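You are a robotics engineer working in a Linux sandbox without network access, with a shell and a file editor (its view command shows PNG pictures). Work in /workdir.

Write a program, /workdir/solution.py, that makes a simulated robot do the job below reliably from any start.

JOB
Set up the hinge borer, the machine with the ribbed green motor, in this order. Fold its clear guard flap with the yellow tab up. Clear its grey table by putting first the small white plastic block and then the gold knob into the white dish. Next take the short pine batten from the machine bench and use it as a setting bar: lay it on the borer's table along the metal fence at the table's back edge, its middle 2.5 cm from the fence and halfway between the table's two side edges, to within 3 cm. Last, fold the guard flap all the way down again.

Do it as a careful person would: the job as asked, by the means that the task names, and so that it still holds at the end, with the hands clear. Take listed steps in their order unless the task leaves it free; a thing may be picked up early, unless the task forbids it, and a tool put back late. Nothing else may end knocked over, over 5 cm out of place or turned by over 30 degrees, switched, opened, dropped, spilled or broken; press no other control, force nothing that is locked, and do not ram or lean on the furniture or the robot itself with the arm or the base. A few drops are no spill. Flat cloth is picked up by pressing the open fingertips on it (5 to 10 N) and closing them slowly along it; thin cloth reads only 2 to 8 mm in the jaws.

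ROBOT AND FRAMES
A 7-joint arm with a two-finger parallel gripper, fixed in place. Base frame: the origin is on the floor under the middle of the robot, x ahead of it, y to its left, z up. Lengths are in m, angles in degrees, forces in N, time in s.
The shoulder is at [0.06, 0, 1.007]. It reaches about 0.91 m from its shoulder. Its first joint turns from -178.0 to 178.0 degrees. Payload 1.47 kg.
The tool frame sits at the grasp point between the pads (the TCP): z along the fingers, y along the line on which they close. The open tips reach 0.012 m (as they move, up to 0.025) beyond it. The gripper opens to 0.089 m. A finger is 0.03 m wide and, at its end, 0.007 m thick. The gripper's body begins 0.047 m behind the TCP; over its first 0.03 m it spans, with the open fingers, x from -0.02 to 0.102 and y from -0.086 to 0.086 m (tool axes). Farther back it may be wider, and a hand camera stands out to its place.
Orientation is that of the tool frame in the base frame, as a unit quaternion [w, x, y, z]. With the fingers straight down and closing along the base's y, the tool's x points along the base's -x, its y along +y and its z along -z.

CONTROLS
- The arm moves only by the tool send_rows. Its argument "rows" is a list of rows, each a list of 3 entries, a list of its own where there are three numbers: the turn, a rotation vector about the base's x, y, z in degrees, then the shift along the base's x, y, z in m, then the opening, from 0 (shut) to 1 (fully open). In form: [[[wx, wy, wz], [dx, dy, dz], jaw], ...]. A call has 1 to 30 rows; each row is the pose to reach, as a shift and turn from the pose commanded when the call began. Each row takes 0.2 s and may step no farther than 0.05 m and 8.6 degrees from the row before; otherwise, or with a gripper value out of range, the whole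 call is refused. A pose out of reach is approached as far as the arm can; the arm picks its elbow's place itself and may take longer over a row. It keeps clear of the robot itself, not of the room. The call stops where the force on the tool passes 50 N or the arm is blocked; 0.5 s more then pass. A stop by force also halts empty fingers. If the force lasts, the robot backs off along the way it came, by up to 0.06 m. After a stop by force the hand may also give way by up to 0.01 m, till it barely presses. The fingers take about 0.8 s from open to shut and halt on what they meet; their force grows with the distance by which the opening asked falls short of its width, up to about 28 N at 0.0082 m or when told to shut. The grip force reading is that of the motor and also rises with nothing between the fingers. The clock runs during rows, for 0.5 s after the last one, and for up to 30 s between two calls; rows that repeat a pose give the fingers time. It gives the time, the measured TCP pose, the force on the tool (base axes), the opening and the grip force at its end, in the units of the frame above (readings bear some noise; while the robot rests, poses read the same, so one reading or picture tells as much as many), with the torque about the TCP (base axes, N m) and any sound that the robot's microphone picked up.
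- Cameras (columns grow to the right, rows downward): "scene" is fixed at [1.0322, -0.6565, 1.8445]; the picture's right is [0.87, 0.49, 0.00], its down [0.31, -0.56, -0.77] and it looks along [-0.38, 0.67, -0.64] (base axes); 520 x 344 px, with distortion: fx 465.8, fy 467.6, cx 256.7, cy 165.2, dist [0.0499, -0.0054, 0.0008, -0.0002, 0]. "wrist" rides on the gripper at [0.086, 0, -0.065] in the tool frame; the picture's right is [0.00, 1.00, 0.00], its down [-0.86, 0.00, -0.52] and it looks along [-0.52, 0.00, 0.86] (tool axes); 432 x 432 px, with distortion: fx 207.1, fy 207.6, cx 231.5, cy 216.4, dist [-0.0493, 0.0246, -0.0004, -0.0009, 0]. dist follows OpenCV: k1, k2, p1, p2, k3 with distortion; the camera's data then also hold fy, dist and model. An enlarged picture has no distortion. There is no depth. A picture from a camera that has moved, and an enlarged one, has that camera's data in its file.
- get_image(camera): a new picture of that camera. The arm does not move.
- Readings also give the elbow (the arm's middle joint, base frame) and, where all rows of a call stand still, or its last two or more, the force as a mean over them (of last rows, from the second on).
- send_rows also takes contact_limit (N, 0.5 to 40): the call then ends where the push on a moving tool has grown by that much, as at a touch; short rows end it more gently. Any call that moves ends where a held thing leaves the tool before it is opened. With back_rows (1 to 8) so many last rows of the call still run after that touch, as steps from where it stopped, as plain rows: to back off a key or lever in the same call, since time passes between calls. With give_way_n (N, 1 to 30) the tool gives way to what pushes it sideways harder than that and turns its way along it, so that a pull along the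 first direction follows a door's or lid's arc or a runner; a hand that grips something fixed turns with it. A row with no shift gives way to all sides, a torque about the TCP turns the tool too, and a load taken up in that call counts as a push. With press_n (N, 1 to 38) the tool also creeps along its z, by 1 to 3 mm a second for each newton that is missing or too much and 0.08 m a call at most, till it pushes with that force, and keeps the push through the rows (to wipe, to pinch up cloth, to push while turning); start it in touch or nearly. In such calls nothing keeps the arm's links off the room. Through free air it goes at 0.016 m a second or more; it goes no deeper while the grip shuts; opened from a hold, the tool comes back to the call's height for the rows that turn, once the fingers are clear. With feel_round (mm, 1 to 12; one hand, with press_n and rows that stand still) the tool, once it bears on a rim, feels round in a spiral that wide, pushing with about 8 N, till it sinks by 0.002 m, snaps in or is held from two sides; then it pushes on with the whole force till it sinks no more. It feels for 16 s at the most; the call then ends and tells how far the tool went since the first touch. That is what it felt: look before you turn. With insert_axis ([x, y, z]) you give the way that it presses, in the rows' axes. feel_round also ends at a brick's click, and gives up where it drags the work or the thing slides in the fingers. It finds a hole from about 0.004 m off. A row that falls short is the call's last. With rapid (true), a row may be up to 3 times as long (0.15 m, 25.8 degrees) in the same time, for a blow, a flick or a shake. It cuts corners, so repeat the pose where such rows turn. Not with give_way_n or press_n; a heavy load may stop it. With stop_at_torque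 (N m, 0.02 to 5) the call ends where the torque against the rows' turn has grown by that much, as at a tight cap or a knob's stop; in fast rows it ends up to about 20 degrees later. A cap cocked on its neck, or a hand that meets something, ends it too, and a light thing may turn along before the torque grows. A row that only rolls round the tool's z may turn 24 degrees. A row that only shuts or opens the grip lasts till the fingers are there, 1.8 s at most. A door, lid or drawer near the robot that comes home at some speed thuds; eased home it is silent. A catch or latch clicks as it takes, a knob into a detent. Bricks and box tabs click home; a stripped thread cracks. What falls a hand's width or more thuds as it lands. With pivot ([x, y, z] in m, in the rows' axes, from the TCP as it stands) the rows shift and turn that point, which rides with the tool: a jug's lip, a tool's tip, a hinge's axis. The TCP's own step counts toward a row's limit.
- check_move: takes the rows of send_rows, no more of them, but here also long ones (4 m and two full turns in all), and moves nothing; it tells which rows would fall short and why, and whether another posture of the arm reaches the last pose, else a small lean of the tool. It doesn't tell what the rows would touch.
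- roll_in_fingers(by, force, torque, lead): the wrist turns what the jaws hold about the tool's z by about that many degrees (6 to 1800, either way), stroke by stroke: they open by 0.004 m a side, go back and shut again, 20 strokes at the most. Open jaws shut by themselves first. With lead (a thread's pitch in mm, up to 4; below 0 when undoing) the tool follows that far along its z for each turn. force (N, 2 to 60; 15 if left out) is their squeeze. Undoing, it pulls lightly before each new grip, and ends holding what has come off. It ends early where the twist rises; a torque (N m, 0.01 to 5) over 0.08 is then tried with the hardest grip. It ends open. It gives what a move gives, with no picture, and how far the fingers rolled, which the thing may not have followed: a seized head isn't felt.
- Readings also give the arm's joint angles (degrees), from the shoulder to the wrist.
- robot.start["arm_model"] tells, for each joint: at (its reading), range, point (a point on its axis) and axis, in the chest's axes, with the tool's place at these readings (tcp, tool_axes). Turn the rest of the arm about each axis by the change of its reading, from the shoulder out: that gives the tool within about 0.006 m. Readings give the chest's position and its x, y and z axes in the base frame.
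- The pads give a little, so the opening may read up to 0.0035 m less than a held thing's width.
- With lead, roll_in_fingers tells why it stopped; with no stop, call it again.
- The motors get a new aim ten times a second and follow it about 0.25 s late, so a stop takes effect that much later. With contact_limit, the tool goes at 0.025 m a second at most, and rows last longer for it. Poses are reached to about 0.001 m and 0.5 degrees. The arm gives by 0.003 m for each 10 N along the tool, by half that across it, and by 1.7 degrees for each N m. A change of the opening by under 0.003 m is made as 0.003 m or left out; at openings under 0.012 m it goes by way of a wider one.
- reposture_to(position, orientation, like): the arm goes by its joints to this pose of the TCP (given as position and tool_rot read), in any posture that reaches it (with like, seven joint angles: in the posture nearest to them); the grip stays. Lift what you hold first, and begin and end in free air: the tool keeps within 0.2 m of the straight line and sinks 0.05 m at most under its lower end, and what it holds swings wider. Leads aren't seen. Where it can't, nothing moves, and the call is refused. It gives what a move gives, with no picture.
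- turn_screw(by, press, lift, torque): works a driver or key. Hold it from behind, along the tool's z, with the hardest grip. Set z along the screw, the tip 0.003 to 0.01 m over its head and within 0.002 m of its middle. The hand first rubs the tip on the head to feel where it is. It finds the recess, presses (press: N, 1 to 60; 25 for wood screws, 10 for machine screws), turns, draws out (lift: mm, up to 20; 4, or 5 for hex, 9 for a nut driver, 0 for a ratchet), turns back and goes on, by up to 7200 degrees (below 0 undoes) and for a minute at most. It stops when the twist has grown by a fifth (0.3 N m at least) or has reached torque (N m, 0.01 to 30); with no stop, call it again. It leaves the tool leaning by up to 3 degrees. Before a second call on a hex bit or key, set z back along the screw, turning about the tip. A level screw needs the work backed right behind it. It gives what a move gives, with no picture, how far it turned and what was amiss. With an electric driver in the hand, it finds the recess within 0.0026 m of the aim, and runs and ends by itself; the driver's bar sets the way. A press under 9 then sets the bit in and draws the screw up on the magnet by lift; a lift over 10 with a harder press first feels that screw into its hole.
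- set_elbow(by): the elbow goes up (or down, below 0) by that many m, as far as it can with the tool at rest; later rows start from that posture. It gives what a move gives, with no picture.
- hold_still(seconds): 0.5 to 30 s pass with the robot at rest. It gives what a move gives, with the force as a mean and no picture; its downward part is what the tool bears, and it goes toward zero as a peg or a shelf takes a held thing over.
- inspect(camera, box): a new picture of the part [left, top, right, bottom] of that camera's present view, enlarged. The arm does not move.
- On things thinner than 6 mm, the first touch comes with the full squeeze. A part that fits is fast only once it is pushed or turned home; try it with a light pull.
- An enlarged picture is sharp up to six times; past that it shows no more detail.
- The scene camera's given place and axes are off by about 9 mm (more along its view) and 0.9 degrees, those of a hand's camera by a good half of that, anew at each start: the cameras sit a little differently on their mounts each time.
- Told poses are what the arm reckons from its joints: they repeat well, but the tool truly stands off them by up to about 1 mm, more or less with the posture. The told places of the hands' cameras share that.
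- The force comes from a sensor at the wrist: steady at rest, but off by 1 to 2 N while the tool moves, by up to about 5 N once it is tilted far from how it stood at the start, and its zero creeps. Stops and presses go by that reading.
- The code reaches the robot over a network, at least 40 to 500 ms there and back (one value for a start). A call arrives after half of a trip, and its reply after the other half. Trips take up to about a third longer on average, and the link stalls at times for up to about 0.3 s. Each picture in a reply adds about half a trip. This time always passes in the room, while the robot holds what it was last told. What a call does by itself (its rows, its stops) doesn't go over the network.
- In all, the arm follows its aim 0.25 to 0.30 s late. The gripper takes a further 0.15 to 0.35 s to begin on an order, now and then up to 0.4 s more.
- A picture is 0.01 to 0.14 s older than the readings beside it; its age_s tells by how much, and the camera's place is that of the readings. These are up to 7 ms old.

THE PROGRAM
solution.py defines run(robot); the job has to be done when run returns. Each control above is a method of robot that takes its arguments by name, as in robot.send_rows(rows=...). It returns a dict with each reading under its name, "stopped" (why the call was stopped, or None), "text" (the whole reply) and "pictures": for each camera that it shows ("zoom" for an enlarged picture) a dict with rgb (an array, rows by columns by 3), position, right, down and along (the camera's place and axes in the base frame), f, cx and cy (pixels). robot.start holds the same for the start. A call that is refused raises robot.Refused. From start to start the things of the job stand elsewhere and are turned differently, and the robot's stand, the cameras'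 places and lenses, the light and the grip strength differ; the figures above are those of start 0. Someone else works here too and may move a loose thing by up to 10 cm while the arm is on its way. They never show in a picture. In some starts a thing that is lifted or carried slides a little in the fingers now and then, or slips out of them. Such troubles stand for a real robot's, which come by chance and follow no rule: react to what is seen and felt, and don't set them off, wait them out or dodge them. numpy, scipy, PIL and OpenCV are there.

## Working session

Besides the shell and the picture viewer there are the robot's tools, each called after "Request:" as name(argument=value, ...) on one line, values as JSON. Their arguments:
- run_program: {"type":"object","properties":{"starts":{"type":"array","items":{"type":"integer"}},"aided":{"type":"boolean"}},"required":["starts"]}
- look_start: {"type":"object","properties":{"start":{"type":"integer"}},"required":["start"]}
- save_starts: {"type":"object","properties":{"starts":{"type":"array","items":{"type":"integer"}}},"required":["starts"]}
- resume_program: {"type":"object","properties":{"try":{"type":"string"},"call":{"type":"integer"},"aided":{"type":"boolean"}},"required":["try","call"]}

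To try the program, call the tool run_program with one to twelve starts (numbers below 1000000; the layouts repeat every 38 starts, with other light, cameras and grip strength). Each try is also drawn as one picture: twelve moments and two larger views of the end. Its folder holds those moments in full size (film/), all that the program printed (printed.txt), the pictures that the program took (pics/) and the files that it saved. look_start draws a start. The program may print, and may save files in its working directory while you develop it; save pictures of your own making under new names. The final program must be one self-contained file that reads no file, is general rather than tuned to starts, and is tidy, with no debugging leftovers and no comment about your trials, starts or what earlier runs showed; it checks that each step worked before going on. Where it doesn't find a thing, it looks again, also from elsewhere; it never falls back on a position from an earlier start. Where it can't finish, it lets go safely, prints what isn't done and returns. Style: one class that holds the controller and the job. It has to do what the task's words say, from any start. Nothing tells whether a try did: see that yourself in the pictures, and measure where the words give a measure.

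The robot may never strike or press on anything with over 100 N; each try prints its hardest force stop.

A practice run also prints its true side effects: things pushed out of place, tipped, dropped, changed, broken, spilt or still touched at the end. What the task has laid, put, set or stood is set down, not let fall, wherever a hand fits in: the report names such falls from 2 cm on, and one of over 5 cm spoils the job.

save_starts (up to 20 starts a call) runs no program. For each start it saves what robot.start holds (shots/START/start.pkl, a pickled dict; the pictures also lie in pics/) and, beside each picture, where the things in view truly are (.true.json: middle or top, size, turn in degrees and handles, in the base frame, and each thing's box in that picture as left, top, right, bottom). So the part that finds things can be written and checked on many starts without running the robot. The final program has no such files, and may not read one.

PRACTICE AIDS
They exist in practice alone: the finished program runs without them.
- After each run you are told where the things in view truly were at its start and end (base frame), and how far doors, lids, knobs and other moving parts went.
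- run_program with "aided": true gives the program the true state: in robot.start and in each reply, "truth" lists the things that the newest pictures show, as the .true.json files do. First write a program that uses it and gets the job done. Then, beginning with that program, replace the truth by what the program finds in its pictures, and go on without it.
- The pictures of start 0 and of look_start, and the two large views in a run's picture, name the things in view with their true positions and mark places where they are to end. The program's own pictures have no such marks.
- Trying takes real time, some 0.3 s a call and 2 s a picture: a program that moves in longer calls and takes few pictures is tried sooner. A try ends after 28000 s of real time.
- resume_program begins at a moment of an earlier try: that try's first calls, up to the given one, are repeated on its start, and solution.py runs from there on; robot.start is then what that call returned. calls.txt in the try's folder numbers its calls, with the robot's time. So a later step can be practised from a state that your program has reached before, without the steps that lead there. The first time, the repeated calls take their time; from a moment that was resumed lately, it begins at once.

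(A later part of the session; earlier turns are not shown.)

Request:
run_program(starts=[147,148,149,150,151,152,153,154,155,156,157,158])

```text
start 147: the program ran to its end; ended at 354 s after 150 calls; force stops 0; side effects: none; picture: runs/028_start147/film.png
truly, at the start (base frame, m): hinge borer guard middle [0.443, 0.372, 1.071], turned to -0.0 degrees (shut 0.0, open 100.0); corner block middle [0.43, 0.215, 0.95], turned -90.0 degrees; trinket dish middle [0.731, -0.161, 0.892], turned 161.0 degrees; door knob middle [0.368, 0.405, 0.952], turned 50.0 degrees; pine batten middle [0.798, 0.102, 0.894], turned -135.0 degrees; hinge borer table top [0.437, 0.366, 0.94], turned -45.0 degrees; hinge borer spindle middle [0.491, 0.421, 1.058], turned to 0.0 degrees (shut 0.0, open 360.0); hinge borer head middle [0.549, 0.478, 1.193], slid to -0.0 (shut 0.0, open 0.075)
truly, at the end (base frame, m): hinge borer guard middle [0.443, 0.372, 1.071], turned to 0.0 degrees (shut 0.0, open 100.0); corner block middle [0.718, -0.16, 0.898], turned 168.0 degrees; trinket dish middle [0.73, -0.161, 0.892], turned 160.0 degrees; door knob middle [0.746, -0.172, 0.9], turned 54.0 degrees; pine batten middle [0.489, 0.416, 0.954], turned -45.0 degrees; hinge borer table top [0.437, 0.366, 0.94], turned -45.0 degrees; hinge borer spindle middle [0.491, 0.421, 1.058], turned to 0.0 degrees (shut 0.0, open 360.0); stay unit middle [0.085, 0.509, 0.927], turned 135.0 degrees; hinge borer head middle [0.549, 0.478, 1.193], slid to -0.0 (shut 0.0, open 0.075); spare bits drawer middle [0.356, 0.346, 0.75], slid to 0.0 (shut 0.0, open 0.338)
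truly, parts that move: hinge borer guard turns from 0 (shut) to 100 (open) degrees: -0 at the start, -0 to 99.2 on the way, 0 at the end; hinge borer spindle turns from 0 (shut) to 360 (open) degrees: 0 at the start, 0 to 0 on the way, 0 at the end; hinge borer head slides from 0 (shut) to 75 (open) mm: -0 at the start, -0 to -0 on the way, -0 at the end; pillar drill spindle turns from 0 (shut) to 360 (open) degrees: 0 at the start, 0 to 0 on the way, 0 at the end; edge tape drawer slides from 0 (shut) to 338 (open) mm: 0 at the start, 0 to 0 on the way, 0 at the end; hinge borer switch turns from 0 (shut) to 50 (open) degrees: -0 at the start, -0 to -0 on the way, -0 at the end; spare bits drawer slides from 0 (shut) to 338 (open) mm: 0 at the start, 0 to 0 on the way, 0 at the end
The block slipped out of the fingers and is looked for again.

start 148: the program ran to its end; ended at 334 s after 149 calls; force stops 0; side effects: none; picture: runs/028_start148/film.png
truly, at the start (base frame, m): hinge borer guard middle [0.089, 0.655, 1.071], turned to -0.0 degrees (shut 0.0, open 100.0); corner block middle [0.112, 0.492, 0.95], turned 154.0 degrees; trinket dish middle [0.326, 0.156, 0.892], turned 158.0 degrees; door knob middle [0.034, 0.617, 0.952], turned 43.0 degrees; pine batten middle [0.451, 0.488, 0.894], turned -135.0 degrees; hinge borer table top [0.083, 0.649, 0.94], turned -45.0 degrees; pillar drill guard middle [0.504, 0.179, 1.254], turned to 90.0 degrees (shut 0.0, open 95.0); pillar drill quill middle [0.563, 0.238, 1.266], slid to -0.0 (shut 0.0, open 0.07); pillar drill spindle middle [0.566, 0.24, 1.217], turned to 0.0 degrees (shut 0.0, open 360.0)
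truly, at the end (base frame, m): hinge borer guard middle [0.089, 0.655, 1.071], turned to 0.1 degrees (shut 0.0, open 100.0); corner block middle [0.326, 0.148, 0.898], turned 104.0 degrees; trinket dish middle [0.324, 0.157, 0.892], turned 163.0 degrees; door knob middle [0.324, 0.173, 0.9], turned -85.0 degrees; pine batten middle [0.134, 0.7, 0.954], turned 135.0 degrees; hinge borer table top [0.083, 0.649, 0.94], turned -45.0 degrees; hinge borer spindle middle [0.138, 0.704, 1.058], turned to 0.0 degrees (shut 0.0, open 360.0); hinge borer head middle [0.195, 0.761, 1.193], slid to -0.0 (shut 0.0, open 0.075); hinge borer switch middle [0.319, 0.595, 1.004], turned to -0.0 degrees (shut 0.0, open 50.0)
truly, parts that move: hinge borer guard turns from 0 (shut) to 100 (open) degrees: -0 at the start, -0 to 99.8 on the way, 0.1 at the end; pillar drill guard turns from 0 (shut) to 95 (open) degrees: 90 at the start, 90 to 90 on the way, 90 at the end; pillar drill quill slides from 0 (shut) to 70 (open) mm: -0 at the start, -0 to -0 on the way, -0 at the end; pillar drill spindle turns from 0 (shut) to 360 (open) degrees: 0 at the start, 0 to 0 on the way, 0 at the end; hinge borer switch turns from 0 (shut) to 50 (open) degrees: -0 at the start, -0 to -0 on the way, -0 at the end; edge tape drawer slides from 0 (shut) to 338 (open) mm: 0 at the start, 0 to 0 on the way, 0 at the end; hinge borer spindle turns from 0 (shut) to 360 (open) degrees: 0 at the start, 0 to 0 on the way, 0 at the end; hinge borer head slides from 0 (shut) to 75 (open) mm: -0 at the start, -0 to -0 on the way, -0 at the end

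start 149: the program ran to its end; ended at 268 s after 140 calls; force stops 0; side effects: none; picture: runs/028_start149/film.png
truly, at the start (base frame, m): hinge borer guard middle [0.627, 0.1, 1.071], turned to -0.0 degrees (shut 0.0, open 100.0); corner block middle [0.557, -0.088, 0.95], turned -78.0 degrees; trinket dish middle [0.464, -0.411, 0.892], turned 169.0 degrees; door knob middle [0.62, 0.242, 0.952], turned 68.0 degrees; pine batten middle [0.59, -0.204, 0.894], turned -180.0 degrees; hinge borer table top [0.617, 0.1, 0.94], turned -90.0 degrees; hinge borer spindle middle [0.695, 0.1, 1.058], turned to 0.0 degrees (shut 0.0, open 360.0); hinge borer feed lever middle [0.739, -0.063, 1.509], turned to -0.0 degrees (shut 0.0, open 50.0)
truly, at the end (base frame, m): hinge borer guard middle [0.626, 0.1, 1.071], turned to 0.1 degrees (shut 0.0, open 100.0); corner block middle [0.468, -0.401, 0.898], turned -117.0 degrees; trinket dish middle [0.462, -0.411, 0.892], turned 165.0 degrees; door knob middle [0.463, -0.426, 0.9], turned -21.0 degrees; pine batten middle [0.689, 0.102, 0.954], turned 90.0 degrees; hinge borer table top [0.617, 0.1, 0.94], turned -90.0 degrees; hinge borer spindle middle [0.695, 0.1, 1.058], turned to 0.0 degrees (shut 0.0, open 360.0); stay unit middle [0.469, 0.45, 0.927], turned 90.0 degrees; hinge borer head middle [0.776, 0.1, 1.193], slid to -0.0 (shut 0.0, open 0.075); spare bits drawer middle [0.546, 0.143, 0.75], slid to 0.0 (shut 0.0, open 0.338)
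truly, parts that move: hinge borer guard turns from 0 (shut) to 100 (open) degrees: -0 at the start, -0 to 99.8 on the way, 0.1 at the end; hinge borer spindle turns from 0 (shut) to 360 (open) degrees: 0 at the start, 0 to 0 on the way, 0 at the end; hinge borer feed lever turns from 0 (shut) to 50 (open) degrees: -0 at the start, -0 to -0 on the way, -0 at the end; pillar drill guard turns from 0 (shut) to 95 (open) degrees: 90 at the start, 90 to 90 on the way, 90 at the end; hinge borer switch turns from 0 (shut) to 50 (open) degrees: -0 at the start, -0 to -0 on the way, -0 at the end; pillar drill switch turns from 0 (shut) to 50 (open) degrees: -0 at the start, -0 to -0 on the way, -0 at the end; pillar drill spindle turns from 0 (shut) to 360 (open) degrees: 0 at the start, 0 to 0 on the way, 0 at the end; pillar drill quill slides from 0 (shut) to 70 (open) mm: -0 at the start, -0 to -0 on the way, -0 at the end

start 150: the program ran to its end; ended at 267 s after 136 calls; force stops 0; side effects: none; picture: runs/028_start150/film.png
truly, at the start (base frame, m): hinge borer guard middle [0.576, 0.25, 1.071], turned to -0.0 degrees (shut 0.0, open 100.0); corner block middle [0.467, 0.136, 0.95], turned 104.0 degrees; trinket dish middle [0.414, -0.336, 0.892], turned -95.0 degrees; door knob middle [0.572, 0.436, 0.952], turned -58.0 degrees; pine batten middle [0.627, -0.178, 0.894], turned -180.0 degrees; hinge borer table top [0.567, 0.25, 0.94], turned -90.0 degrees; pillar drill guard middle [0.533, -0.38, 1.254], turned to 90.0 degrees (shut 0.0, open 95.0); pillar drill spindle middle [0.62, -0.38, 1.217], turned to 0.0 degrees (shut 0.0, open 360.0)
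truly, at the end (base frame, m): hinge borer guard middle [0.576, 0.25, 1.071], turned to 0.0 degrees (shut 0.0, open 100.0); corner block middle [0.403, -0.347, 0.898], turned 39.0 degrees; trinket dish middle [0.414, -0.334, 0.892], turned -104.0 degrees; door knob middle [0.422, -0.327, 0.9], turned 13.0 degrees; pine batten middle [0.639, 0.252, 0.954], turned -90.0 degrees; hinge borer table top [0.567, 0.25, 0.94], turned -90.0 degrees; hinge borer head middle [0.726, 0.25, 1.193], slid to -0.0 (shut 0.0, open 0.075); hinge borer switch middle [0.696, 0.045, 1.004], turned to -0.0 degrees (shut 0.0, open 50.0); spare bits drawer middle [0.496, 0.293, 0.75], slid to 0.0 (shut 0.0, open 0.338)
truly, parts that move: hinge borer guard turns from 0 (shut) to 100 (open) degrees: -0 at the start, -0 to 100 on the way, 0 at the end; pillar drill guard turns from 0 (shut) to 95 (open) degrees: 90 at the start, 90 to 90 on the way, 90 at the end; pillar drill spindle turns from 0 (shut) to 360 (open) degrees: 0 at the start, 0 to 0 on the way, 0 at the end; hinge borer switch turns from 0 (shut) to 50 (open) degrees: -0 at the start, -0 to -0 on the way, -0 at the end; hinge borer feed lever turns from 0 (shut) to 50 (open) degrees: -0 at the start, -0 to -0 on the way, -0 at the end; hinge borer spindle turns from 0 (shut) to 360 (open) degrees: 0 at the start, 0 to 0 on the way, 0 at the end; hinge borer head slides from 0 (shut) to 75 (open) mm: -0 at the start, -0 to -0 on the way, -0 at the end; edge tape drawer slides from 0 (shut) to 338 (open) mm: 0 at the start, 0 to 0 on the way, 0 at the end

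start 151: the program ran to its end; ended at 286 s after 132 calls; force stops 0; side effects: none; picture: runs/028_start151/film.png
truly, at the start (base frame, m): hinge borer guard middle [0.577, 0.0, 1.071], turned to -0.0 degrees (shut 0.0, open 100.0); corner block middle [0.549, -0.183, 0.95], turned 100.0 degrees; trinket dish middle [0.409, -0.583, 0.892], turned 51.0 degrees; door knob middle [0.488, 0.14, 0.952], turned -18.0 degrees; pine batten middle [0.667, -0.408, 0.894], turned -180.0 degrees; hinge borer table top [0.567, 0.0, 0.94], turned -90.0 degrees; hinge borer head middle [0.726, 0.0, 1.193], slid to -0.0 (shut 0.0, open 0.075); hinge borer feed lever middle [0.689, -0.163, 1.509], turned to -0.0 degrees (shut 0.0, open 50.0); hinge borer switch middle [0.697, -0.205, 1.004], turned to -0.0 degrees (shut 0.0, open 50.0)
truly, at the end (base frame, m): hinge borer guard middle [0.576, 0.0, 1.071], turned to 0.1 degrees (shut 0.0, open 100.0); corner block middle [0.399, -0.582, 0.898], turned 2.0 degrees; trinket dish middle [0.41, -0.582, 0.892], turned 55.0 degrees; door knob middle [0.423, -0.589, 0.9], turned -89.0 degrees; pine batten middle [0.639, 0.001, 0.954], turned -90.0 degrees; hinge borer table top [0.567, 0.0, 0.94], turned -90.0 degrees; stay unit middle [0.45, 0.379, 0.927], turned 90.0 degrees; hinge borer head middle [0.726, 0.0, 1.193], slid to -0.0 (shut 0.0, open 0.075); spare bits drawer middle [0.496, 0.043, 0.75], slid to 0.0 (shut 0.0, open 0.338)
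truly, parts that move: hinge borer guard turns from 0 (shut) to 100 (open) degrees: -0 at the start, -0 to 99.9 on the way, 0.1 at the end; hinge borer head slides from 0 (shut) to 75 (open) mm: -0 at the start, -0 to -0 on the way, -0 at the end; hinge borer feed lever turns from 0 (shut) to 50 (open) degrees: -0 at the start, -0 to -0 on the way, -0 at the end; hinge borer switch turns from 0 (shut) to 50 (open) degrees: -0 at the start, -0 to -0 on the way, -0 at the end; pillar drill guard turns from 0 (shut) to 95 (open) degrees: 90 at the start, 90 to 90 on the way, 90 at the end; pillar drill switch turns from 0 (shut) to 50 (open) degrees: -0 at the start, -0 to -0 on the way, -0 at the end; pillar drill quill slides from 0 (shut) to 70 (open) mm: -0 at the start, -0 to -0 on the way, -0 at the end; edge tape drawer slides from 0 (shut) to 338 (open) mm: 0 at the start, 0 to 0 on the way, 0 at the end

start 152: the program ran to its end; ended at 294 s after 134 calls; force stops 0; side effects: none; picture: runs/028_start152/film.png
truly, at the start (base frame, m): hinge borer guard middle [0.514, 0.443, 1.071], turned to -0.0 degrees (shut 0.0, open 100.0); corner block middle [0.639, 0.358, 0.95], turned -164.0 degrees; trinket dish middle [0.746, -0.052, 0.892], turned -140.0 degrees; door knob middle [0.334, 0.52, 0.952], turned 131.0 degrees; pine batten middle [0.826, 0.164, 0.894], turned -135.0 degrees; hinge borer table top [0.507, 0.437, 0.94], turned -45.0 degrees
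truly, at the end (base frame, m): hinge borer guard middle [0.514, 0.443, 1.071], turned to 0.0 degrees (shut 0.0, open 100.0); corner block middle [0.734, -0.052, 0.898], turned 162.0 degrees; trinket dish middle [0.745, -0.055, 0.892], turned -142.0 degrees; door knob middle [0.762, -0.06, 0.9], turned 163.0 degrees; pine batten middle [0.558, 0.489, 0.954], turned -45.0 degrees; hinge borer table top [0.507, 0.437, 0.94], turned -45.0 degrees; hinge borer spindle middle [0.562, 0.491, 1.058], turned to 0.0 degrees (shut 0.0, open 360.0); stay unit middle [0.197, 0.58, 0.927], turned 135.0 degrees; hinge borer head middle [0.619, 0.549, 1.193], slid to -0.0 (shut 0.0, open 0.075); spare bits drawer middle [0.427, 0.416, 0.75], slid to 0.0 (shut 0.0, open 0.338)
truly, parts that move: hinge borer guard turns from 0 (shut) to 100 (open) degrees: -0 at the start, -0 to 99.7 on the way, 0 at the end; hinge borer spindle turns from 0 (shut) to 360 (open) degrees: 0 at the start, 0 to 0 on the way, 0 at the end; hinge borer head slides from 0 (shut) to 75 (open) mm: -0 at the start, -0 to -0 on the way, -0 at the end; hinge borer feed lever turns from 0 (shut) to 50 (open) degrees: -0 at the start, -0 to -0 on the way, -0 at the end; pillar drill guard turns from 0 (shut) to 95 (open) degrees: 90 at the start, 90 to 90 on the way, 90 at the end; pillar drill spindle turns from 0 (shut) to 360 (open) degrees: 0 at the start, 0 to 0 on the way, 0 at the end; pillar drill quill slides from 0 (shut) to 70 (open) mm: -0 at the start, -0 to -0 on the way, -0 at the end; edge tape drawer slides from 0 (shut) to 338 (open) mm: 0 at the start, 0 to 0 on the way, 0 at the end

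start 153: the program ran to its end; ended at 353 s after 148 calls; force stops 0; side effects: none; picture: runs/028_start153/film.png
truly, at the start (base frame, m): hinge borer guard middle [0.514, 0.302, 1.071], turned to -0.0 degrees (shut 0.0, open 100.0); corner block middle [0.484, 0.313, 0.95], turned -119.0 degrees; trinket dish middle [0.692, -0.132, 0.892], turned -5.0 degrees; door knob middle [0.469, 0.391, 0.952], turned -7.0 degrees; pine batten middle [0.815, 0.105, 0.894], turned -135.0 degrees; hinge borer table top [0.507, 0.295, 0.94], turned -45.0 degrees; hinge borer head middle [0.619, 0.407, 1.193], slid to -0.0 (shut 0.0, open 0.075); hinge borer feed lever middle [0.708, 0.266, 1.509], turned to -0.0 degrees (shut 0.0, open 50.0)
truly, at the end (base frame, m): hinge borer guard middle [0.514, 0.302, 1.071], turned to 0.0 degrees (shut 0.0, open 100.0); corner block middle [0.68, -0.135, 0.898], turned -171.0 degrees; trinket dish middle [0.697, -0.131, 0.892], turned -6.0 degrees; door knob middle [0.716, -0.13, 0.9], turned -86.0 degrees; pine batten middle [0.559, 0.347, 0.954], turned 135.0 degrees; hinge borer table top [0.507, 0.295, 0.94], turned -45.0 degrees; hinge borer head middle [0.619, 0.407, 1.193], slid to -0.0 (shut 0.0, open 0.075); spare bits drawer middle [0.427, 0.275, 0.75], slid to 0.0 (shut 0.0, open 0.338); stay unit middle [0.16, 0.477, 0.927], turned 135.0 degrees
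truly, parts that move: hinge borer guard turns from 0 (shut) to 100 (open) degrees: -0 at the start, -0 to 100 on the way, 0 at the end; hinge borer head slides from 0 (shut) to 75 (open) mm: -0 at the start, -0 to -0 on the way, -0 at the end; hinge borer feed lever turns from 0 (shut) to 50 (open) degrees: -0 at the start, -0 to -0 on the way, -0 at the end; hinge borer switch turns from 0 (shut) to 50 (open) degrees: -0 at the start, -0 to -0 on the way, -0 at the end; pillar drill guard turns from 0 (shut) to 95 (open) degrees: 90 at the start, 90 to 90 on the way, 90 at the end; pillar drill switch turns from 0 (shut) to 50 (open) degrees: -0 at the start, -0 to -0 on the way, -0 at the end; pillar drill quill slides from 0 (shut) to 70 (open) mm: -0 at the start, -0 to -0 on the way, -0 at the end; pillar drill spindle turns from 0 (shut) to 360 (open) degrees: 0 at the start, 0 to 0 on the way, 0 at the end

start 154: the program ran to its end; ended at 274 s after 127 calls; force stops 0; side effects: none; picture: runs/028_start154/film.png
truly, at the start (base frame, m): hinge borer guard middle [0.577, 0.05, 1.071], turned to -0.0 degrees (shut 0.0, open 100.0); corner block middle [0.574, -0.142, 0.95], turned -86.0 degrees; trinket dish middle [0.395, -0.419, 0.892], turned 149.0 degrees; door knob middle [0.51, 0.105, 0.952], turned 50.0 degrees; pine batten middle [0.516, -0.298, 0.894], turned -180.0 degrees; hinge borer table top [0.567, 0.05, 0.94], turned -90.0 degrees; hinge borer spindle middle [0.645, 0.05, 1.058], turned to 0.0 degrees (shut 0.0, open 360.0); hinge borer head middle [0.726, 0.05, 1.193], slid to -0.0 (shut 0.0, open 0.075); hinge borer switch middle [0.696, -0.155, 1.004], turned to -0.0 degrees (shut 0.0, open 50.0)
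truly, at the end (base frame, m): hinge borer guard middle [0.577, 0.05, 1.071], turned to 0.1 degrees (shut 0.0, open 100.0); corner block middle [0.393, -0.429, 0.898], turned -122.0 degrees; trinket dish middle [0.4, -0.417, 0.892], turned 149.0 degrees; door knob middle [0.409, -0.406, 0.9], turned 101.0 degrees; pine batten middle [0.639, 0.05, 0.954], turned 90.0 degrees; hinge borer table top [0.567, 0.05, 0.94], turned -90.0 degrees; hinge borer spindle middle [0.645, 0.05, 1.058], turned to 0.0 degrees (shut 0.0, open 360.0); stay unit middle [0.406, 0.4, 0.927], turned 90.0 degrees; hinge borer head middle [0.726, 0.05, 1.193], slid to -0.0 (shut 0.0, open 0.075); spare bits drawer middle [0.496, 0.093, 0.75], slid to 0.0 (shut 0.0, open 0.338)
truly, parts that move: hinge borer guard turns from 0 (shut) to 100 (open) degrees: -0 at the start, -0 to 99.7 on the way, 0.1 at the end; hinge borer spindle turns from 0 (shut) to 360 (open) degrees: 0 at the start, 0 to 0 on the way, 0 at the end; hinge borer head slides from 0 (shut) to 75 (open) mm: -0 at the start, -0 to -0 on the way, -0 at the end; hinge borer switch turns from 0 (shut) to 50 (open) degrees: -0 at the start, -0 to -0 on the way, -0 at the end; pillar drill spindle turns from 0 (shut) to 360 (open) degrees: 0 at the start, 0 to 0 on the way, 0 at the end; edge tape drawer slides from 0 (shut) to 338 (open) mm: 0 at the start, 0 to 0 on the way, 0 at the end; pillar drill guard turns from 0 (shut) to 95 (open) degrees: 90 at the start, 90 to 90 on the way, 90 at the end; spare bits drawer slides from 0 (shut) to 338 (open) mm: 0 at the start, 0 to 0 on the way, 0 at the end

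start 155: the program ran to its end; ended at 318 s after 128 calls; force stops 0; side effects: none; picture: runs/028_start155/film.png
truly, at the start (base frame, m): hinge borer guard middle [0.577, 0.0, 1.071], turned to -0.0 degrees (shut 0.0, open 100.0); corner block middle [0.501, -0.199, 0.95], turned 56.0 degrees; trinket dish middle [0.442, -0.46, 0.892], turned 103.0 degrees; door knob middle [0.519, 0.078, 0.952], turned 51.0 degrees; pine batten middle [0.527, -0.352, 0.894], turned -180.0 degrees; hinge borer table top [0.567, 0.0, 0.94], turned -90.0 degrees; hinge borer spindle middle [0.645, 0.0, 1.058], turned to 0.0 degrees (shut 0.0, open 360.0); hinge borer head middle [0.726, 0.0, 1.193], slid to -0.0 (shut 0.0, open 0.075); stay unit middle [0.406, 0.35, 0.927], turned 90.0 degrees
truly, at the end (base frame, m): hinge borer guard middle [0.576, 0.0, 1.071], turned to 1.1 degrees (shut 0.0, open 100.0); corner block middle [0.43, -0.465, 0.898], turned 27.0 degrees; trinket dish middle [0.441, -0.459, 0.892], turned 105.0 degrees; door knob middle [0.459, -0.46, 0.9], turned -85.0 degrees; pine batten middle [0.64, 0.001, 0.954], turned 90.0 degrees; hinge borer table top [0.567, 0.0, 0.94], turned -90.0 degrees; hinge borer spindle middle [0.645, 0.0, 1.058], turned to 0.0 degrees (shut 0.0, open 360.0); stay unit middle [0.406, 0.35, 0.927], turned 90.0 degrees; hinge borer head middle [0.726, 0.0, 1.193], slid to -0.0 (shut 0.0, open 0.075); spare bits drawer middle [0.496, 0.043, 0.75], slid to 0.0 (shut 0.0, open 0.338)
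truly, parts that move: hinge borer guard turns from 0 (shut) to 100 (open) degrees: -0 at the start, -0 to 100 on the way, 1.1 at the end; hinge borer spindle turns from 0 (shut) to 360 (open) degrees: 0 at the start, 0 to 0 on the way, 0 at the end; hinge borer head slides from 0 (shut) to 75 (open) mm: -0 at the start, -0 to -0 on the way, -0 at the end; hinge borer switch turns from 0 (shut) to 50 (open) degrees: -0 at the start, -0 to -0 on the way, -0 at the end; pillar drill guard turns from 0 (shut) to 95 (open) degrees: 90 at the start, 90 to 90 on the way, 90 at the end; pillar drill spindle turns from 0 (shut) to 360 (open) degrees: 0 at the start, 0 to 0 on the way, 0 at the end; pillar drill quill slides from 0 (shut) to 70 (open) mm: -0 at the start, -0 to -0 on the way, -0 at the end; pillar drill switch turns from 0 (shut) to 50 (open) degrees: -0 at the start, -0 to -0 on the way, -0 at the end

start 156: the program ran to its end; ended at 312 s after 152 calls; force stops 0; side effects: none; picture: runs/028_start156/film.png
truly, at the start (base frame, m): hinge borer guard middle [0.514, -0.302, 1.071], turned to -0.0 degrees (shut 0.0, open 100.0); corner block middle [0.491, -0.38, 0.95], turned -100.0 degrees; trinket dish middle [0.123, -0.532, 0.892], turned -78.0 degrees; door knob middle [0.63, -0.275, 0.952], turned 137.0 degrees; pine batten middle [0.31, -0.699, 0.894], turned 135.0 degrees; hinge borer table top [0.507, -0.295, 0.94], turned -135.0 degrees; hinge borer spindle middle [0.562, -0.35, 1.058], turned to 0.0 degrees (shut 0.0, open 360.0); hinge borer head middle [0.619, -0.407, 1.193], slid to -0.0 (shut 0.0, open 0.075); stay unit middle [0.682, 0.025, 0.927], turned 45.0 degrees
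truly, at the end (base frame, m): hinge borer guard middle [0.514, -0.302, 1.071], turned to 0.0 degrees (shut 0.0, open 100.0); corner block middle [0.115, -0.539, 0.898], turned -138.0 degrees; trinket dish middle [0.123, -0.532, 0.892], turned -78.0 degrees; door knob middle [0.141, -0.52, 0.903], turned 36.0 degrees; pine batten middle [0.561, -0.344, 0.954], turned -135.0 degrees; hinge borer table top [0.507, -0.295, 0.94], turned -135.0 degrees; hinge borer spindle middle [0.562, -0.35, 1.058], turned to 0.0 degrees (shut 0.0, open 360.0); hinge borer head middle [0.619, -0.407, 1.193], slid to -0.0 (shut 0.0, open 0.075); spare bits drawer middle [0.487, -0.215, 0.75], slid to 0.0 (shut 0.0, open 0.338); hinge borer switch middle [0.453, -0.531, 1.004], turned to -0.0 degrees (shut 0.0, open 50.0); stay unit middle [0.682, 0.025, 0.927], turned 45.0 degrees
truly, parts that move: hinge borer guard turns from 0 (shut) to 100 (open) degrees: -0 at the start, -0 to 99.6 on the way, 0 at the end; hinge borer spindle turns from 0 (shut) to 360 (open) degrees: 0 at the start, 0 to 0 on the way, 0 at the end; hinge borer head slides from 0 (shut) to 75 (open) mm: -0 at the start, -0 to -0 on the way, -0 at the end; hinge borer feed lever turns from 0 (shut) to 50 (open) degrees: -0 at the start, -0 to -0 on the way, -0 at the end; pillar drill guard turns from 0 (shut) to 95 (open) degrees: 90 at the start, 90 to 90 on the way, 90 at the end; pillar drill quill slides from 0 (shut) to 70 (open) mm: -0 at the start, -0 to -0 on the way, -0 at the end; pillar drill spindle turns from 0 (shut) to 360 (open) degrees: 0 at the start, 0 to 0 on the way, 0 at the end; edge tape drawer slides from 0 (shut) to 338 (open) mm: 0 at the start, 0 to 0 on the way, 0 at the end

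start 157: the program ran to its end; ended at 313 s after 130 calls; force stops 0; side effects: none; picture: runs/028_start157/film.png
truly, at the start (base frame, m): hinge borer guard middle [0.677, -0.05, 1.071], turned to -0.0 degrees (shut 0.0, open 100.0); corner block middle [0.629, -0.1, 0.95], turned 77.0 degrees; trinket dish middle [0.497, -0.479, 0.892], turned -66.0 degrees; door knob middle [0.655, 0.082, 0.952], turned 86.0 degrees; pine batten middle [0.741, -0.498, 0.894], turned -180.0 degrees; hinge borer table top [0.668, -0.05, 0.94], turned -90.0 degrees
truly, at the end (base frame, m): hinge borer guard middle [0.677, -0.05, 1.071], turned to 0.0 degrees (shut 0.0, open 100.0); corner block middle [0.501, -0.474, 0.898], turned 41.0 degrees; trinket dish middle [0.494, -0.481, 0.892], turned -65.0 degrees; door knob middle [0.483, -0.49, 0.9], turned 128.0 degrees; pine batten middle [0.741, -0.05, 0.954], turned -90.0 degrees; hinge borer table top [0.668, -0.05, 0.94], turned -90.0 degrees; hinge borer spindle middle [0.745, -0.05, 1.058], turned to 0.0 degrees (shut 0.0, open 360.0); stay unit middle [0.527, 0.3, 0.927], turned 90.0 degrees; hinge borer head middle [0.826, -0.05, 1.193], slid to -0.0 (shut 0.0, open 0.075); spare bits drawer middle [0.596, -0.007, 0.75], slid to 0.0 (shut 0.0, open 0.338)
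truly, parts that move: hinge borer guard turns from 0 (shut) to 100 (open) degrees: -0 at the start, -0 to 98.4 on the way, 0 at the end; hinge borer spindle turns from 0 (shut) to 360 (open) degrees: 0 at the start, 0 to 0 on the way, 0 at the end; hinge borer head slides from 0 (shut) to 75 (open) mm: -0 at the start, -0 to -0 on the way, -0 at the end; pillar drill spindle turns from 0 (shut) to 360 (open) degrees: 0 at the start, 0 to 0 on the way, 0 at the end; edge tape drawer slides from 0 (shut) to 338 (open) mm: 0 at the start, 0 to 0 on the way, 0 at the end; hinge borer switch turns from 0 (shut) to 50 (open) degrees: -0 at the start, -0 to -0 on the way, -0 at the end; spare bits drawer slides from 0 (shut) to 338 (open) mm: 0 at the start, 0 to 0 on the way, 0 at the end

start 158: the program ran to its end; ended at 336 s after 141 calls; force stops 0; side effects: none; picture: runs/028_start158/film.png
truly, at the start (base frame, m): hinge borer guard middle [0.584, -0.372, 1.071], turned to -0.0 degrees (shut 0.0, open 100.0); corner block middle [0.438, -0.398, 0.95], turned -118.0 degrees; trinket dish middle [0.199, -0.578, 0.892], turned 60.0 degrees; door knob middle [0.671, -0.329, 0.952], turned -122.0 degrees; pine batten middle [0.41, -0.778, 0.894], turned 135.0 degrees; hinge borer table top [0.578, -0.366, 0.94], turned -135.0 degrees
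truly, at the end (base frame, m): hinge borer guard middle [0.584, -0.372, 1.071], turned to 0.8 degrees (shut 0.0, open 100.0); corner block middle [0.185, -0.582, 0.898], turned -169.0 degrees; trinket dish middle [0.199, -0.579, 0.892], turned 56.0 degrees; door knob middle [0.213, -0.581, 0.9], turned 175.0 degrees; pine batten middle [0.631, -0.419, 0.954], turned -135.0 degrees; hinge borer table top [0.578, -0.366, 0.94], turned -135.0 degrees; hinge borer head middle [0.69, -0.478, 1.193], slid to -0.0 (shut 0.0, open 0.075); spare bits drawer middle [0.558, -0.286, 0.75], slid to 0.0 (shut 0.0, open 0.338); stay unit middle [0.733, -0.045, 0.927], turned 45.0 degrees; hinge borer switch middle [0.524, -0.602, 1.004], turned to -0.0 degrees (shut 0.0, open 50.0)
truly, parts that move: hinge borer guard turns from 0 (shut) to 100 (open) degrees: -0 at the start, -0 to 100 on the way, 0.8 at the end; hinge borer switch turns from 0 (shut) to 50 (open) degrees: -0 at the start, -0 to -0 on the way, -0 at the end; edge tape drawer slides from 0 (shut) to 338 (open) mm: 0 at the start, 0 to 0 on the way, 0 at the end; pillar drill spindle turns from 0 (shut) to 360 (open) degrees: 0 at the start, 0 to 0 on the way, 0 at the end; hinge borer spindle turns from 0 (shut) to 360 (open) degrees: 0 at the start, 0 to 0 on the way, 0 at the end; hinge borer head slides from 0 (shut) to 75 (open) mm: -0 at the start, -0 to -0 on the way, -0 at the end; spare bits drawer slides from 0 (shut) to 338 (open) mm: 0 at the start, 0 to 0 on the way, 0 at the end
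```

```bash
cd /workdir && for d in runs/028_*; do echo "$d: $(cat $d/printed.txt | tr '\n' ' ')"; done
```

```text
runs/028_start147: The block slipped out of the fingers and is looked for again. 
runs/028_start148: 
runs/028_start149: 
runs/028_start150: 
runs/028_start151: 
runs/028_start152: 
runs/028_start153: 
runs/028_start154: 
runs/028_start155: 
runs/028_start156: 
runs/028_start157: 
runs/028_start158: 
```

View /workdir/runs/028_start147/film.png

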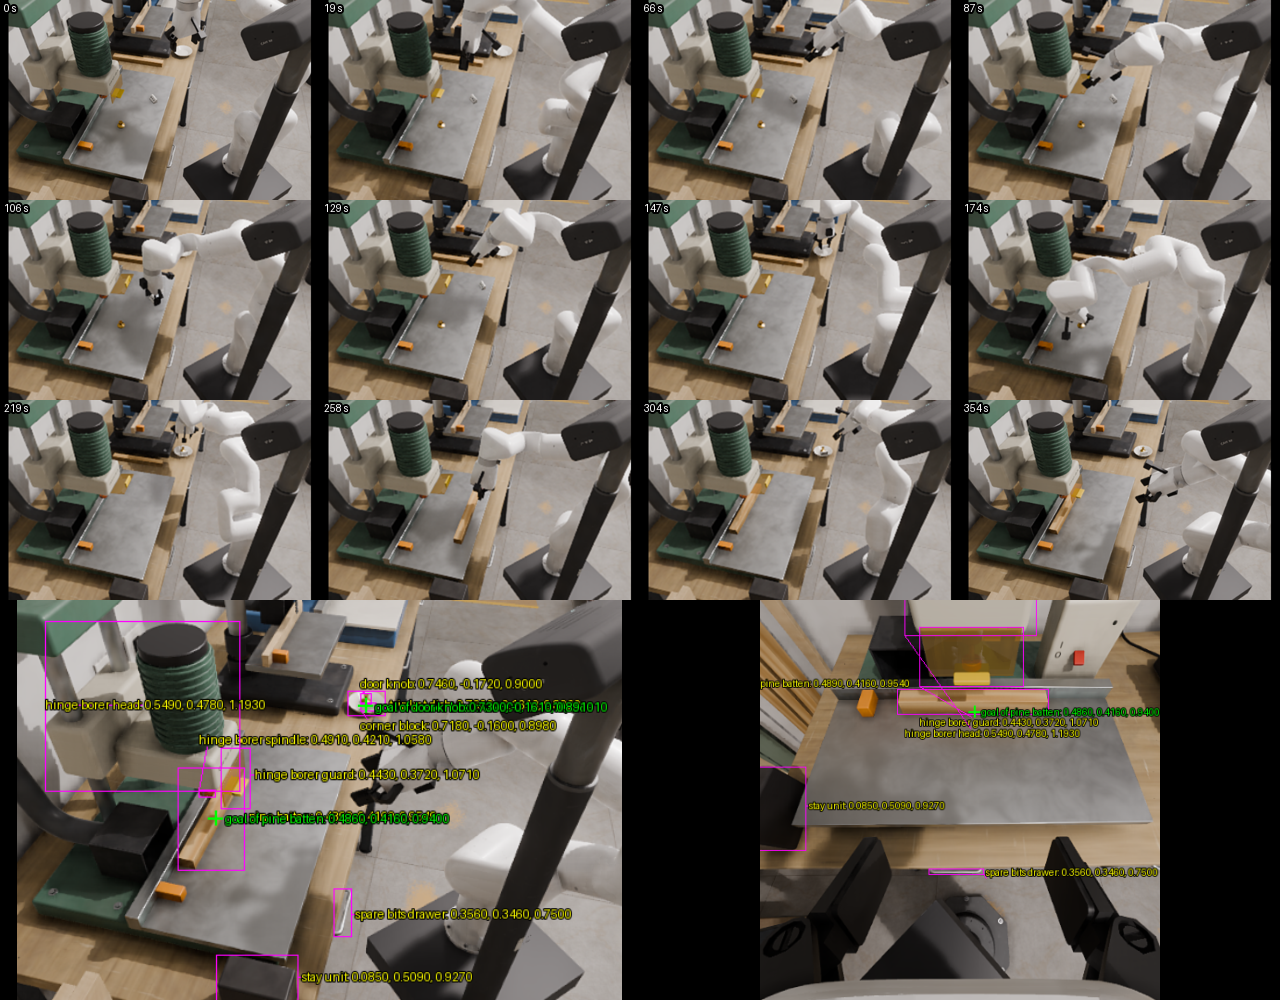

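```bash
cd /workdir && python3 - <<'E'
import numpy as np
# start: table xy, table yaw, batten xy (from the end-of-run truth lines)
D={147:(.437,.366,-45,.489,.416),148:(.083,.649,-45,.134,.700),149:(.617,.1,-90,.689,.102),150:(.567,.25,-90,.639,.252),151:(.567,0,-90,.639,.001),152:(.507,.437,-45,.558,.489),153:(.507,.295,-45,.559,.347),154:(.567,.05,-90,.639,.05),155:(.567,0,-90,.640,.001),156:(.507,-.295,-135,.561,-.344),157:(.668,-.05,-90,.741,-.05),158:(.578,-.366,-135,.631,-.419)}
for k,(x,y,a,bx,by) in D.items():
    c,s=np.cos(np.radians(a+90)),np.sin(np.radians(a+90)); dx,dy=bx-x,by-y
    X,Y=c*dx+s*dy,-s*dx+c*dy
    print(k,'from fence %.0f mm, off middle %.0f mm, off goal mark %.0f mm'%((0.1-X)*1e3,Y*1e3,np.hypot(X-.07,Y)*1e3))
E
cmp solution.py dev/final_v2.py && echo same
```

```text
147 from fence 28 mm, off middle -1 mm, off goal mark 3 mm
148 from fence 28 mm, off middle -0 mm, off goal mark 2 mm
149 from fence 28 mm, off middle 2 mm, off goal mark 3 mm
150 from fence 28 mm, off middle 2 mm, off goal mark 3 mm
151 from fence 28 mm, off middle 1 mm, off goal mark 2 mm
152 from fence 27 mm, off middle 1 mm, off goal mark 3 mm
153 from fence 26 mm, off middle -0 mm, off goal mark 4 mm
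154 from fence 28 mm, off middle 0 mm, off goal mark 2 mm
155 from fence 27 mm, off middle 1 mm, off goal mark 3 mm
156 from fence 27 mm, off middle 4 mm, off goal mark 5 mm
157 from fence 27 mm, off middle 0 mm, off goal mark 3 mm
158 from fence 25 mm, off middle 0 mm, off goal mark 5 mm
same
```

```bash
cd /workdir && cmp solution.py dev/final_v2.py && echo same && wc -l solution.py && grep -n -i -E "truth|open\(|pickle|imwrite|\.save\(|np\.load" solution.py | head
```

```text
same
1710 solution.py
```

Request:
run_program(starts=[159,160,175,176], aided=false)

```text
start 159: the program ran to its end; ended at 333 s after 150 calls; force stops 0; side effects: none; picture: runs/029_start159/film.png
truly, at the start (base frame, m): hinge borer guard middle [0.514, -0.514, 1.071], turned to -0.0 degrees (shut 0.0, open 100.0); corner block middle [0.344, -0.602, 0.95], turned 64.0 degrees; trinket dish middle [0.021, -0.744, 0.892], turned -175.0 degrees; door knob middle [0.629, -0.482, 0.952], turned 99.0 degrees; pine batten middle [0.248, -0.763, 0.894], turned 135.0 degrees; hinge borer table top [0.507, -0.507, 0.94], turned -135.0 degrees
truly, at the end (base frame, m): hinge borer guard middle [0.514, -0.514, 1.071], turned to 0.1 degrees (shut 0.0, open 100.0); corner block middle [0.028, -0.734, 0.898], turned 62.0 degrees; trinket dish middle [0.022, -0.744, 0.892], turned -168.0 degrees; door knob middle [0.022, -0.761, 0.9], turned 64.0 degrees; pine batten middle [0.563, -0.557, 0.954], turned -135.0 degrees; hinge borer table top [0.507, -0.507, 0.94], turned -135.0 degrees; stay unit middle [0.659, -0.19, 0.927], turned 45.0 degrees; hinge borer head middle [0.619, -0.619, 1.193], slid to -0.0 (shut 0.0, open 0.075); spare bits drawer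 middle [0.487, -0.427, 0.75], slid to 0.0 (shut 0.0, open 0.338)
truly, parts that move: hinge borer guard turns from 0 (shut) to 100 (open) degrees: -0 at the start, -0 to 99.1 on the way, 0.1 at the end; hinge borer switch turns from 0 (shut) to 50 (open) degrees: -0 at the start, -0 to -0 on the way, -0 at the end; edge tape drawer slides from 0 (shut) to 338 (open) mm: 0 at the start, 0 to 0 on the way, 0 at the end; hinge borer head slides from 0 (shut) to 75 (open) mm: -0 at the start, -0 to -0 on the way, -0 at the end; spare bits drawer slides from 0 (shut) to 338 (open) mm: 0 at the start, 0 to 0 on the way, 0 at the end; hinge borer spindle turns from 0 (shut) to 360 (open) degrees: 0 at the start, 0 to 0 on the way, 0 at the end

start 160: the program ran to its end; ended at 366 s after 170 calls; force stops 0; side effects: none; picture: runs/029_start160/film.png
truly, at the start (base frame, m): hinge borer guard middle [0.443, -0.443, 1.071], turned to -0.0 degrees (shut 0.0, open 100.0); corner block middle [0.354, -0.633, 0.95], turned -50.0 degrees; trinket dish middle [0.032, -0.664, 0.892], turned 160.0 degrees; door knob middle [0.595, -0.401, 0.952], turned -134.0 degrees; pine batten middle [0.166, -0.623, 0.894], turned 135.0 degrees; hinge borer table top [0.437, -0.437, 0.94], turned -135.0 degrees
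truly, at the end (base frame, m): hinge borer guard middle [0.443, -0.443, 1.071], turned to 0.0 degrees (shut 0.0, open 100.0); corner block middle [0.034, -0.675, 0.898], turned -77.0 degrees; trinket dish middle [0.032, -0.659, 0.892], turned 157.0 degrees; door knob middle [0.028, -0.645, 0.9], turned 135.0 degrees; pine batten middle [0.488, -0.488, 0.954], turned 45.0 degrees; hinge borer table top [0.437, -0.437, 0.94], turned -135.0 degrees; stay unit middle [0.576, -0.081, 0.927], turned 45.0 degrees; hinge borer head middle [0.548, -0.549, 1.193], slid to -0.0 (shut 0.0, open 0.075); spare bits drawer middle [0.416, -0.356, 0.75], slid to 0.0 (shut 0.0, open 0.338)
truly, parts that move: hinge borer guard turns from 0 (shut) to 100 (open) degrees: -0 at the start, -0 to 100 on the way, 0 at the end; hinge borer switch turns from 0 (shut) to 50 (open) degrees: -0 at the start, -0 to -0 on the way, -0 at the end; pillar drill spindle turns from 0 (shut) to 360 (open) degrees: 0 at the start, 0 to 0 on the way, 0 at the end; edge tape drawer slides from 0 (shut) to 338 (open) mm: 0 at the start, 0 to 0 on the way, 0 at the end; hinge borer head slides from 0 (shut) to 75 (open) mm: -0 at the start, -0 to -0 on the way, -0 at the end; spare bits drawer slides from 0 (shut) to 338 (open) mm: 0 at the start, 0 to 0 on the way, 0 at the end; hinge borer spindle turns from 0 (shut) to 360 (open) degrees: 0 at the start, 0 to 0 on the way, 0 at the end
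The batten slipped out of the fingers and is looked for again.

start 175: the program ran to its end; ended at 369 s after 151 calls; force stops 0; side effects: none; picture: runs/029_start175/film.png
truly, at the start (base frame, m): hinge borer guard middle [0.584, -0.372, 1.071], turned to -0.0 degrees (shut 0.0, open 100.0); corner block middle [0.546, -0.423, 0.95], turned 162.0 degrees; trinket dish middle [0.106, -0.608, 0.892], turned 176.0 degrees; door knob middle [0.653, -0.406, 0.952], turned -94.0 degrees; pine batten middle [0.351, -0.634, 0.894], turned 135.0 degrees; hinge borer table top [0.578, -0.366, 0.94], turned -135.0 degrees
truly, at the end (base frame, m): hinge borer guard middle [0.584, -0.372, 1.071], turned to 0.0 degrees (shut 0.0, open 100.0); corner block middle [0.091, -0.603, 0.898], turned 115.0 degrees; trinket dish middle [0.103, -0.605, 0.892], turned 177.0 degrees; door knob middle [0.111, -0.62, 0.9], turned -68.0 degrees; pine batten middle [0.631, -0.417, 0.954], turned -135.0 degrees; hinge borer table top [0.578, -0.366, 0.94], turned -135.0 degrees; hinge borer spindle middle [0.633, -0.421, 1.058], turned to 0.0 degrees (shut 0.0, open 360.0); hinge borer head middle [0.69, -0.478, 1.193], slid to -0.0 (shut 0.0, open 0.075); spare bits drawer middle [0.558, -0.286, 0.75], slid to 0.0 (shut 0.0, open 0.338); hinge borer switch middle [0.524, -0.602, 1.004], turned to -0.0 degrees (shut 0.0, open 50.0)
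truly, parts that move: hinge borer guard turns from 0 (shut) to 100 (open) degrees: -0 at the start, -0 to 99.8 on the way, 0 at the end; pillar drill guard turns from 0 (shut) to 95 (open) degrees: 90 at the start, 90 to 90 on the way, 90 at the end; pillar drill quill slides from 0 (shut) to 70 (open) mm: -0 at the start, -0 to -0 on the way, -0 at the end; pillar drill switch turns from 0 (shut) to 50 (open) degrees: -0 at the start, -0 to -0 on the way, -0 at the end; hinge borer switch turns from 0 (shut) to 50 (open) degrees: -0 at the start, -0 to -0 on the way, -0 at the end; edge tape drawer slides from 0 (shut) to 338 (open) mm: 0 at the start, 0 to 0 on the way, 0 at the end; pillar drill spindle turns from 0 (shut) to 360 (open) degrees: 0 at the start, 0 to 0 on the way, 0 at the end; hinge borer feed lever turns from 0 (shut) to 50 (open) degrees: -0 at the start, -0 to -0 on the way, -0 at the end

start 176: the program ran to its end; ended at 359 s after 186 calls; force stops 0; side effects: none; picture: runs/029_start176/film.png
truly, at the start (base frame, m): hinge borer guard middle [0.527, 0.0, 1.071], turned to -0.0 degrees (shut 0.0, open 100.0); corner block middle [0.515, -0.016, 0.95], turned -83.0 degrees; trinket dish middle [0.341, -0.387, 0.892], turned -178.0 degrees; door knob middle [0.579, 0.101, 0.952], turned 154.0 degrees; pine batten middle [0.638, -0.377, 0.894], turned -180.0 degrees; hinge borer table top [0.518, 0.0, 0.94], turned -90.0 degrees; hinge borer spindle middle [0.595, 0.0, 1.058], turned to 0.0 degrees (shut 0.0, open 360.0); hinge borer head middle [0.676, 0.0, 1.193], slid to -0.0 (shut 0.0, open 0.075); hinge borer switch middle [0.647, -0.205, 1.004], turned to -0.0 degrees (shut 0.0, open 50.0)
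truly, at the end (base frame, m): hinge borer guard middle [0.526, 0.0, 1.071], turned to 0.7 degrees (shut 0.0, open 100.0); corner block middle [0.315, -0.43, 0.892], turned -45.0 degrees; trinket dish middle [0.32, -0.422, 0.892], turned -168.0 degrees; door knob middle [0.344, -0.409, 0.905], turned 120.0 degrees; pine batten middle [0.59, 0.0, 0.954], turned -90.0 degrees; hinge borer table top [0.518, 0.0, 0.94], turned -90.0 degrees; hinge borer spindle middle [0.595, 0.0, 1.058], turned to 0.0 degrees (shut 0.0, open 360.0); stay unit middle [0.374, 0.35, 0.927], turned 90.0 degrees; hinge borer head middle [0.676, 0.0, 1.193], slid to -0.0 (shut 0.0, open 0.075); spare bits drawer middle [0.446, 0.043, 0.75], slid to 0.0 (shut 0.0, open 0.338)
truly, parts that move: hinge borer guard turns from 0 (shut) to 100 (open) degrees: -0 at the start, -0 to 99.9 on the way, 0.7 at the end; hinge borer spindle turns from 0 (shut) to 360 (open) degrees: 0 at the start, 0 to 0 on the way, 0 at the end; hinge borer head slides from 0 (shut) to 75 (open) mm: -0 at the start, -0 to -0 on the way, -0 at the end; hinge borer switch turns from 0 (shut) to 50 (open) degrees: -0 at the start, -0 to -0 on the way, -0 at the end; pillar drill spindle turns from 0 (shut) to 360 (open) degrees: 0 at the start, 0 to 0 on the way, 0 at the end; edge tape drawer slides from 0 (shut) to 338 (open) mm: 0 at the start, 0 to 0 on the way, 0 at the end; spare bits drawer slides from 0 (shut) to 338 (open) mm: 0 at the start, 0 to 0 on the way, 0 at the end
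```

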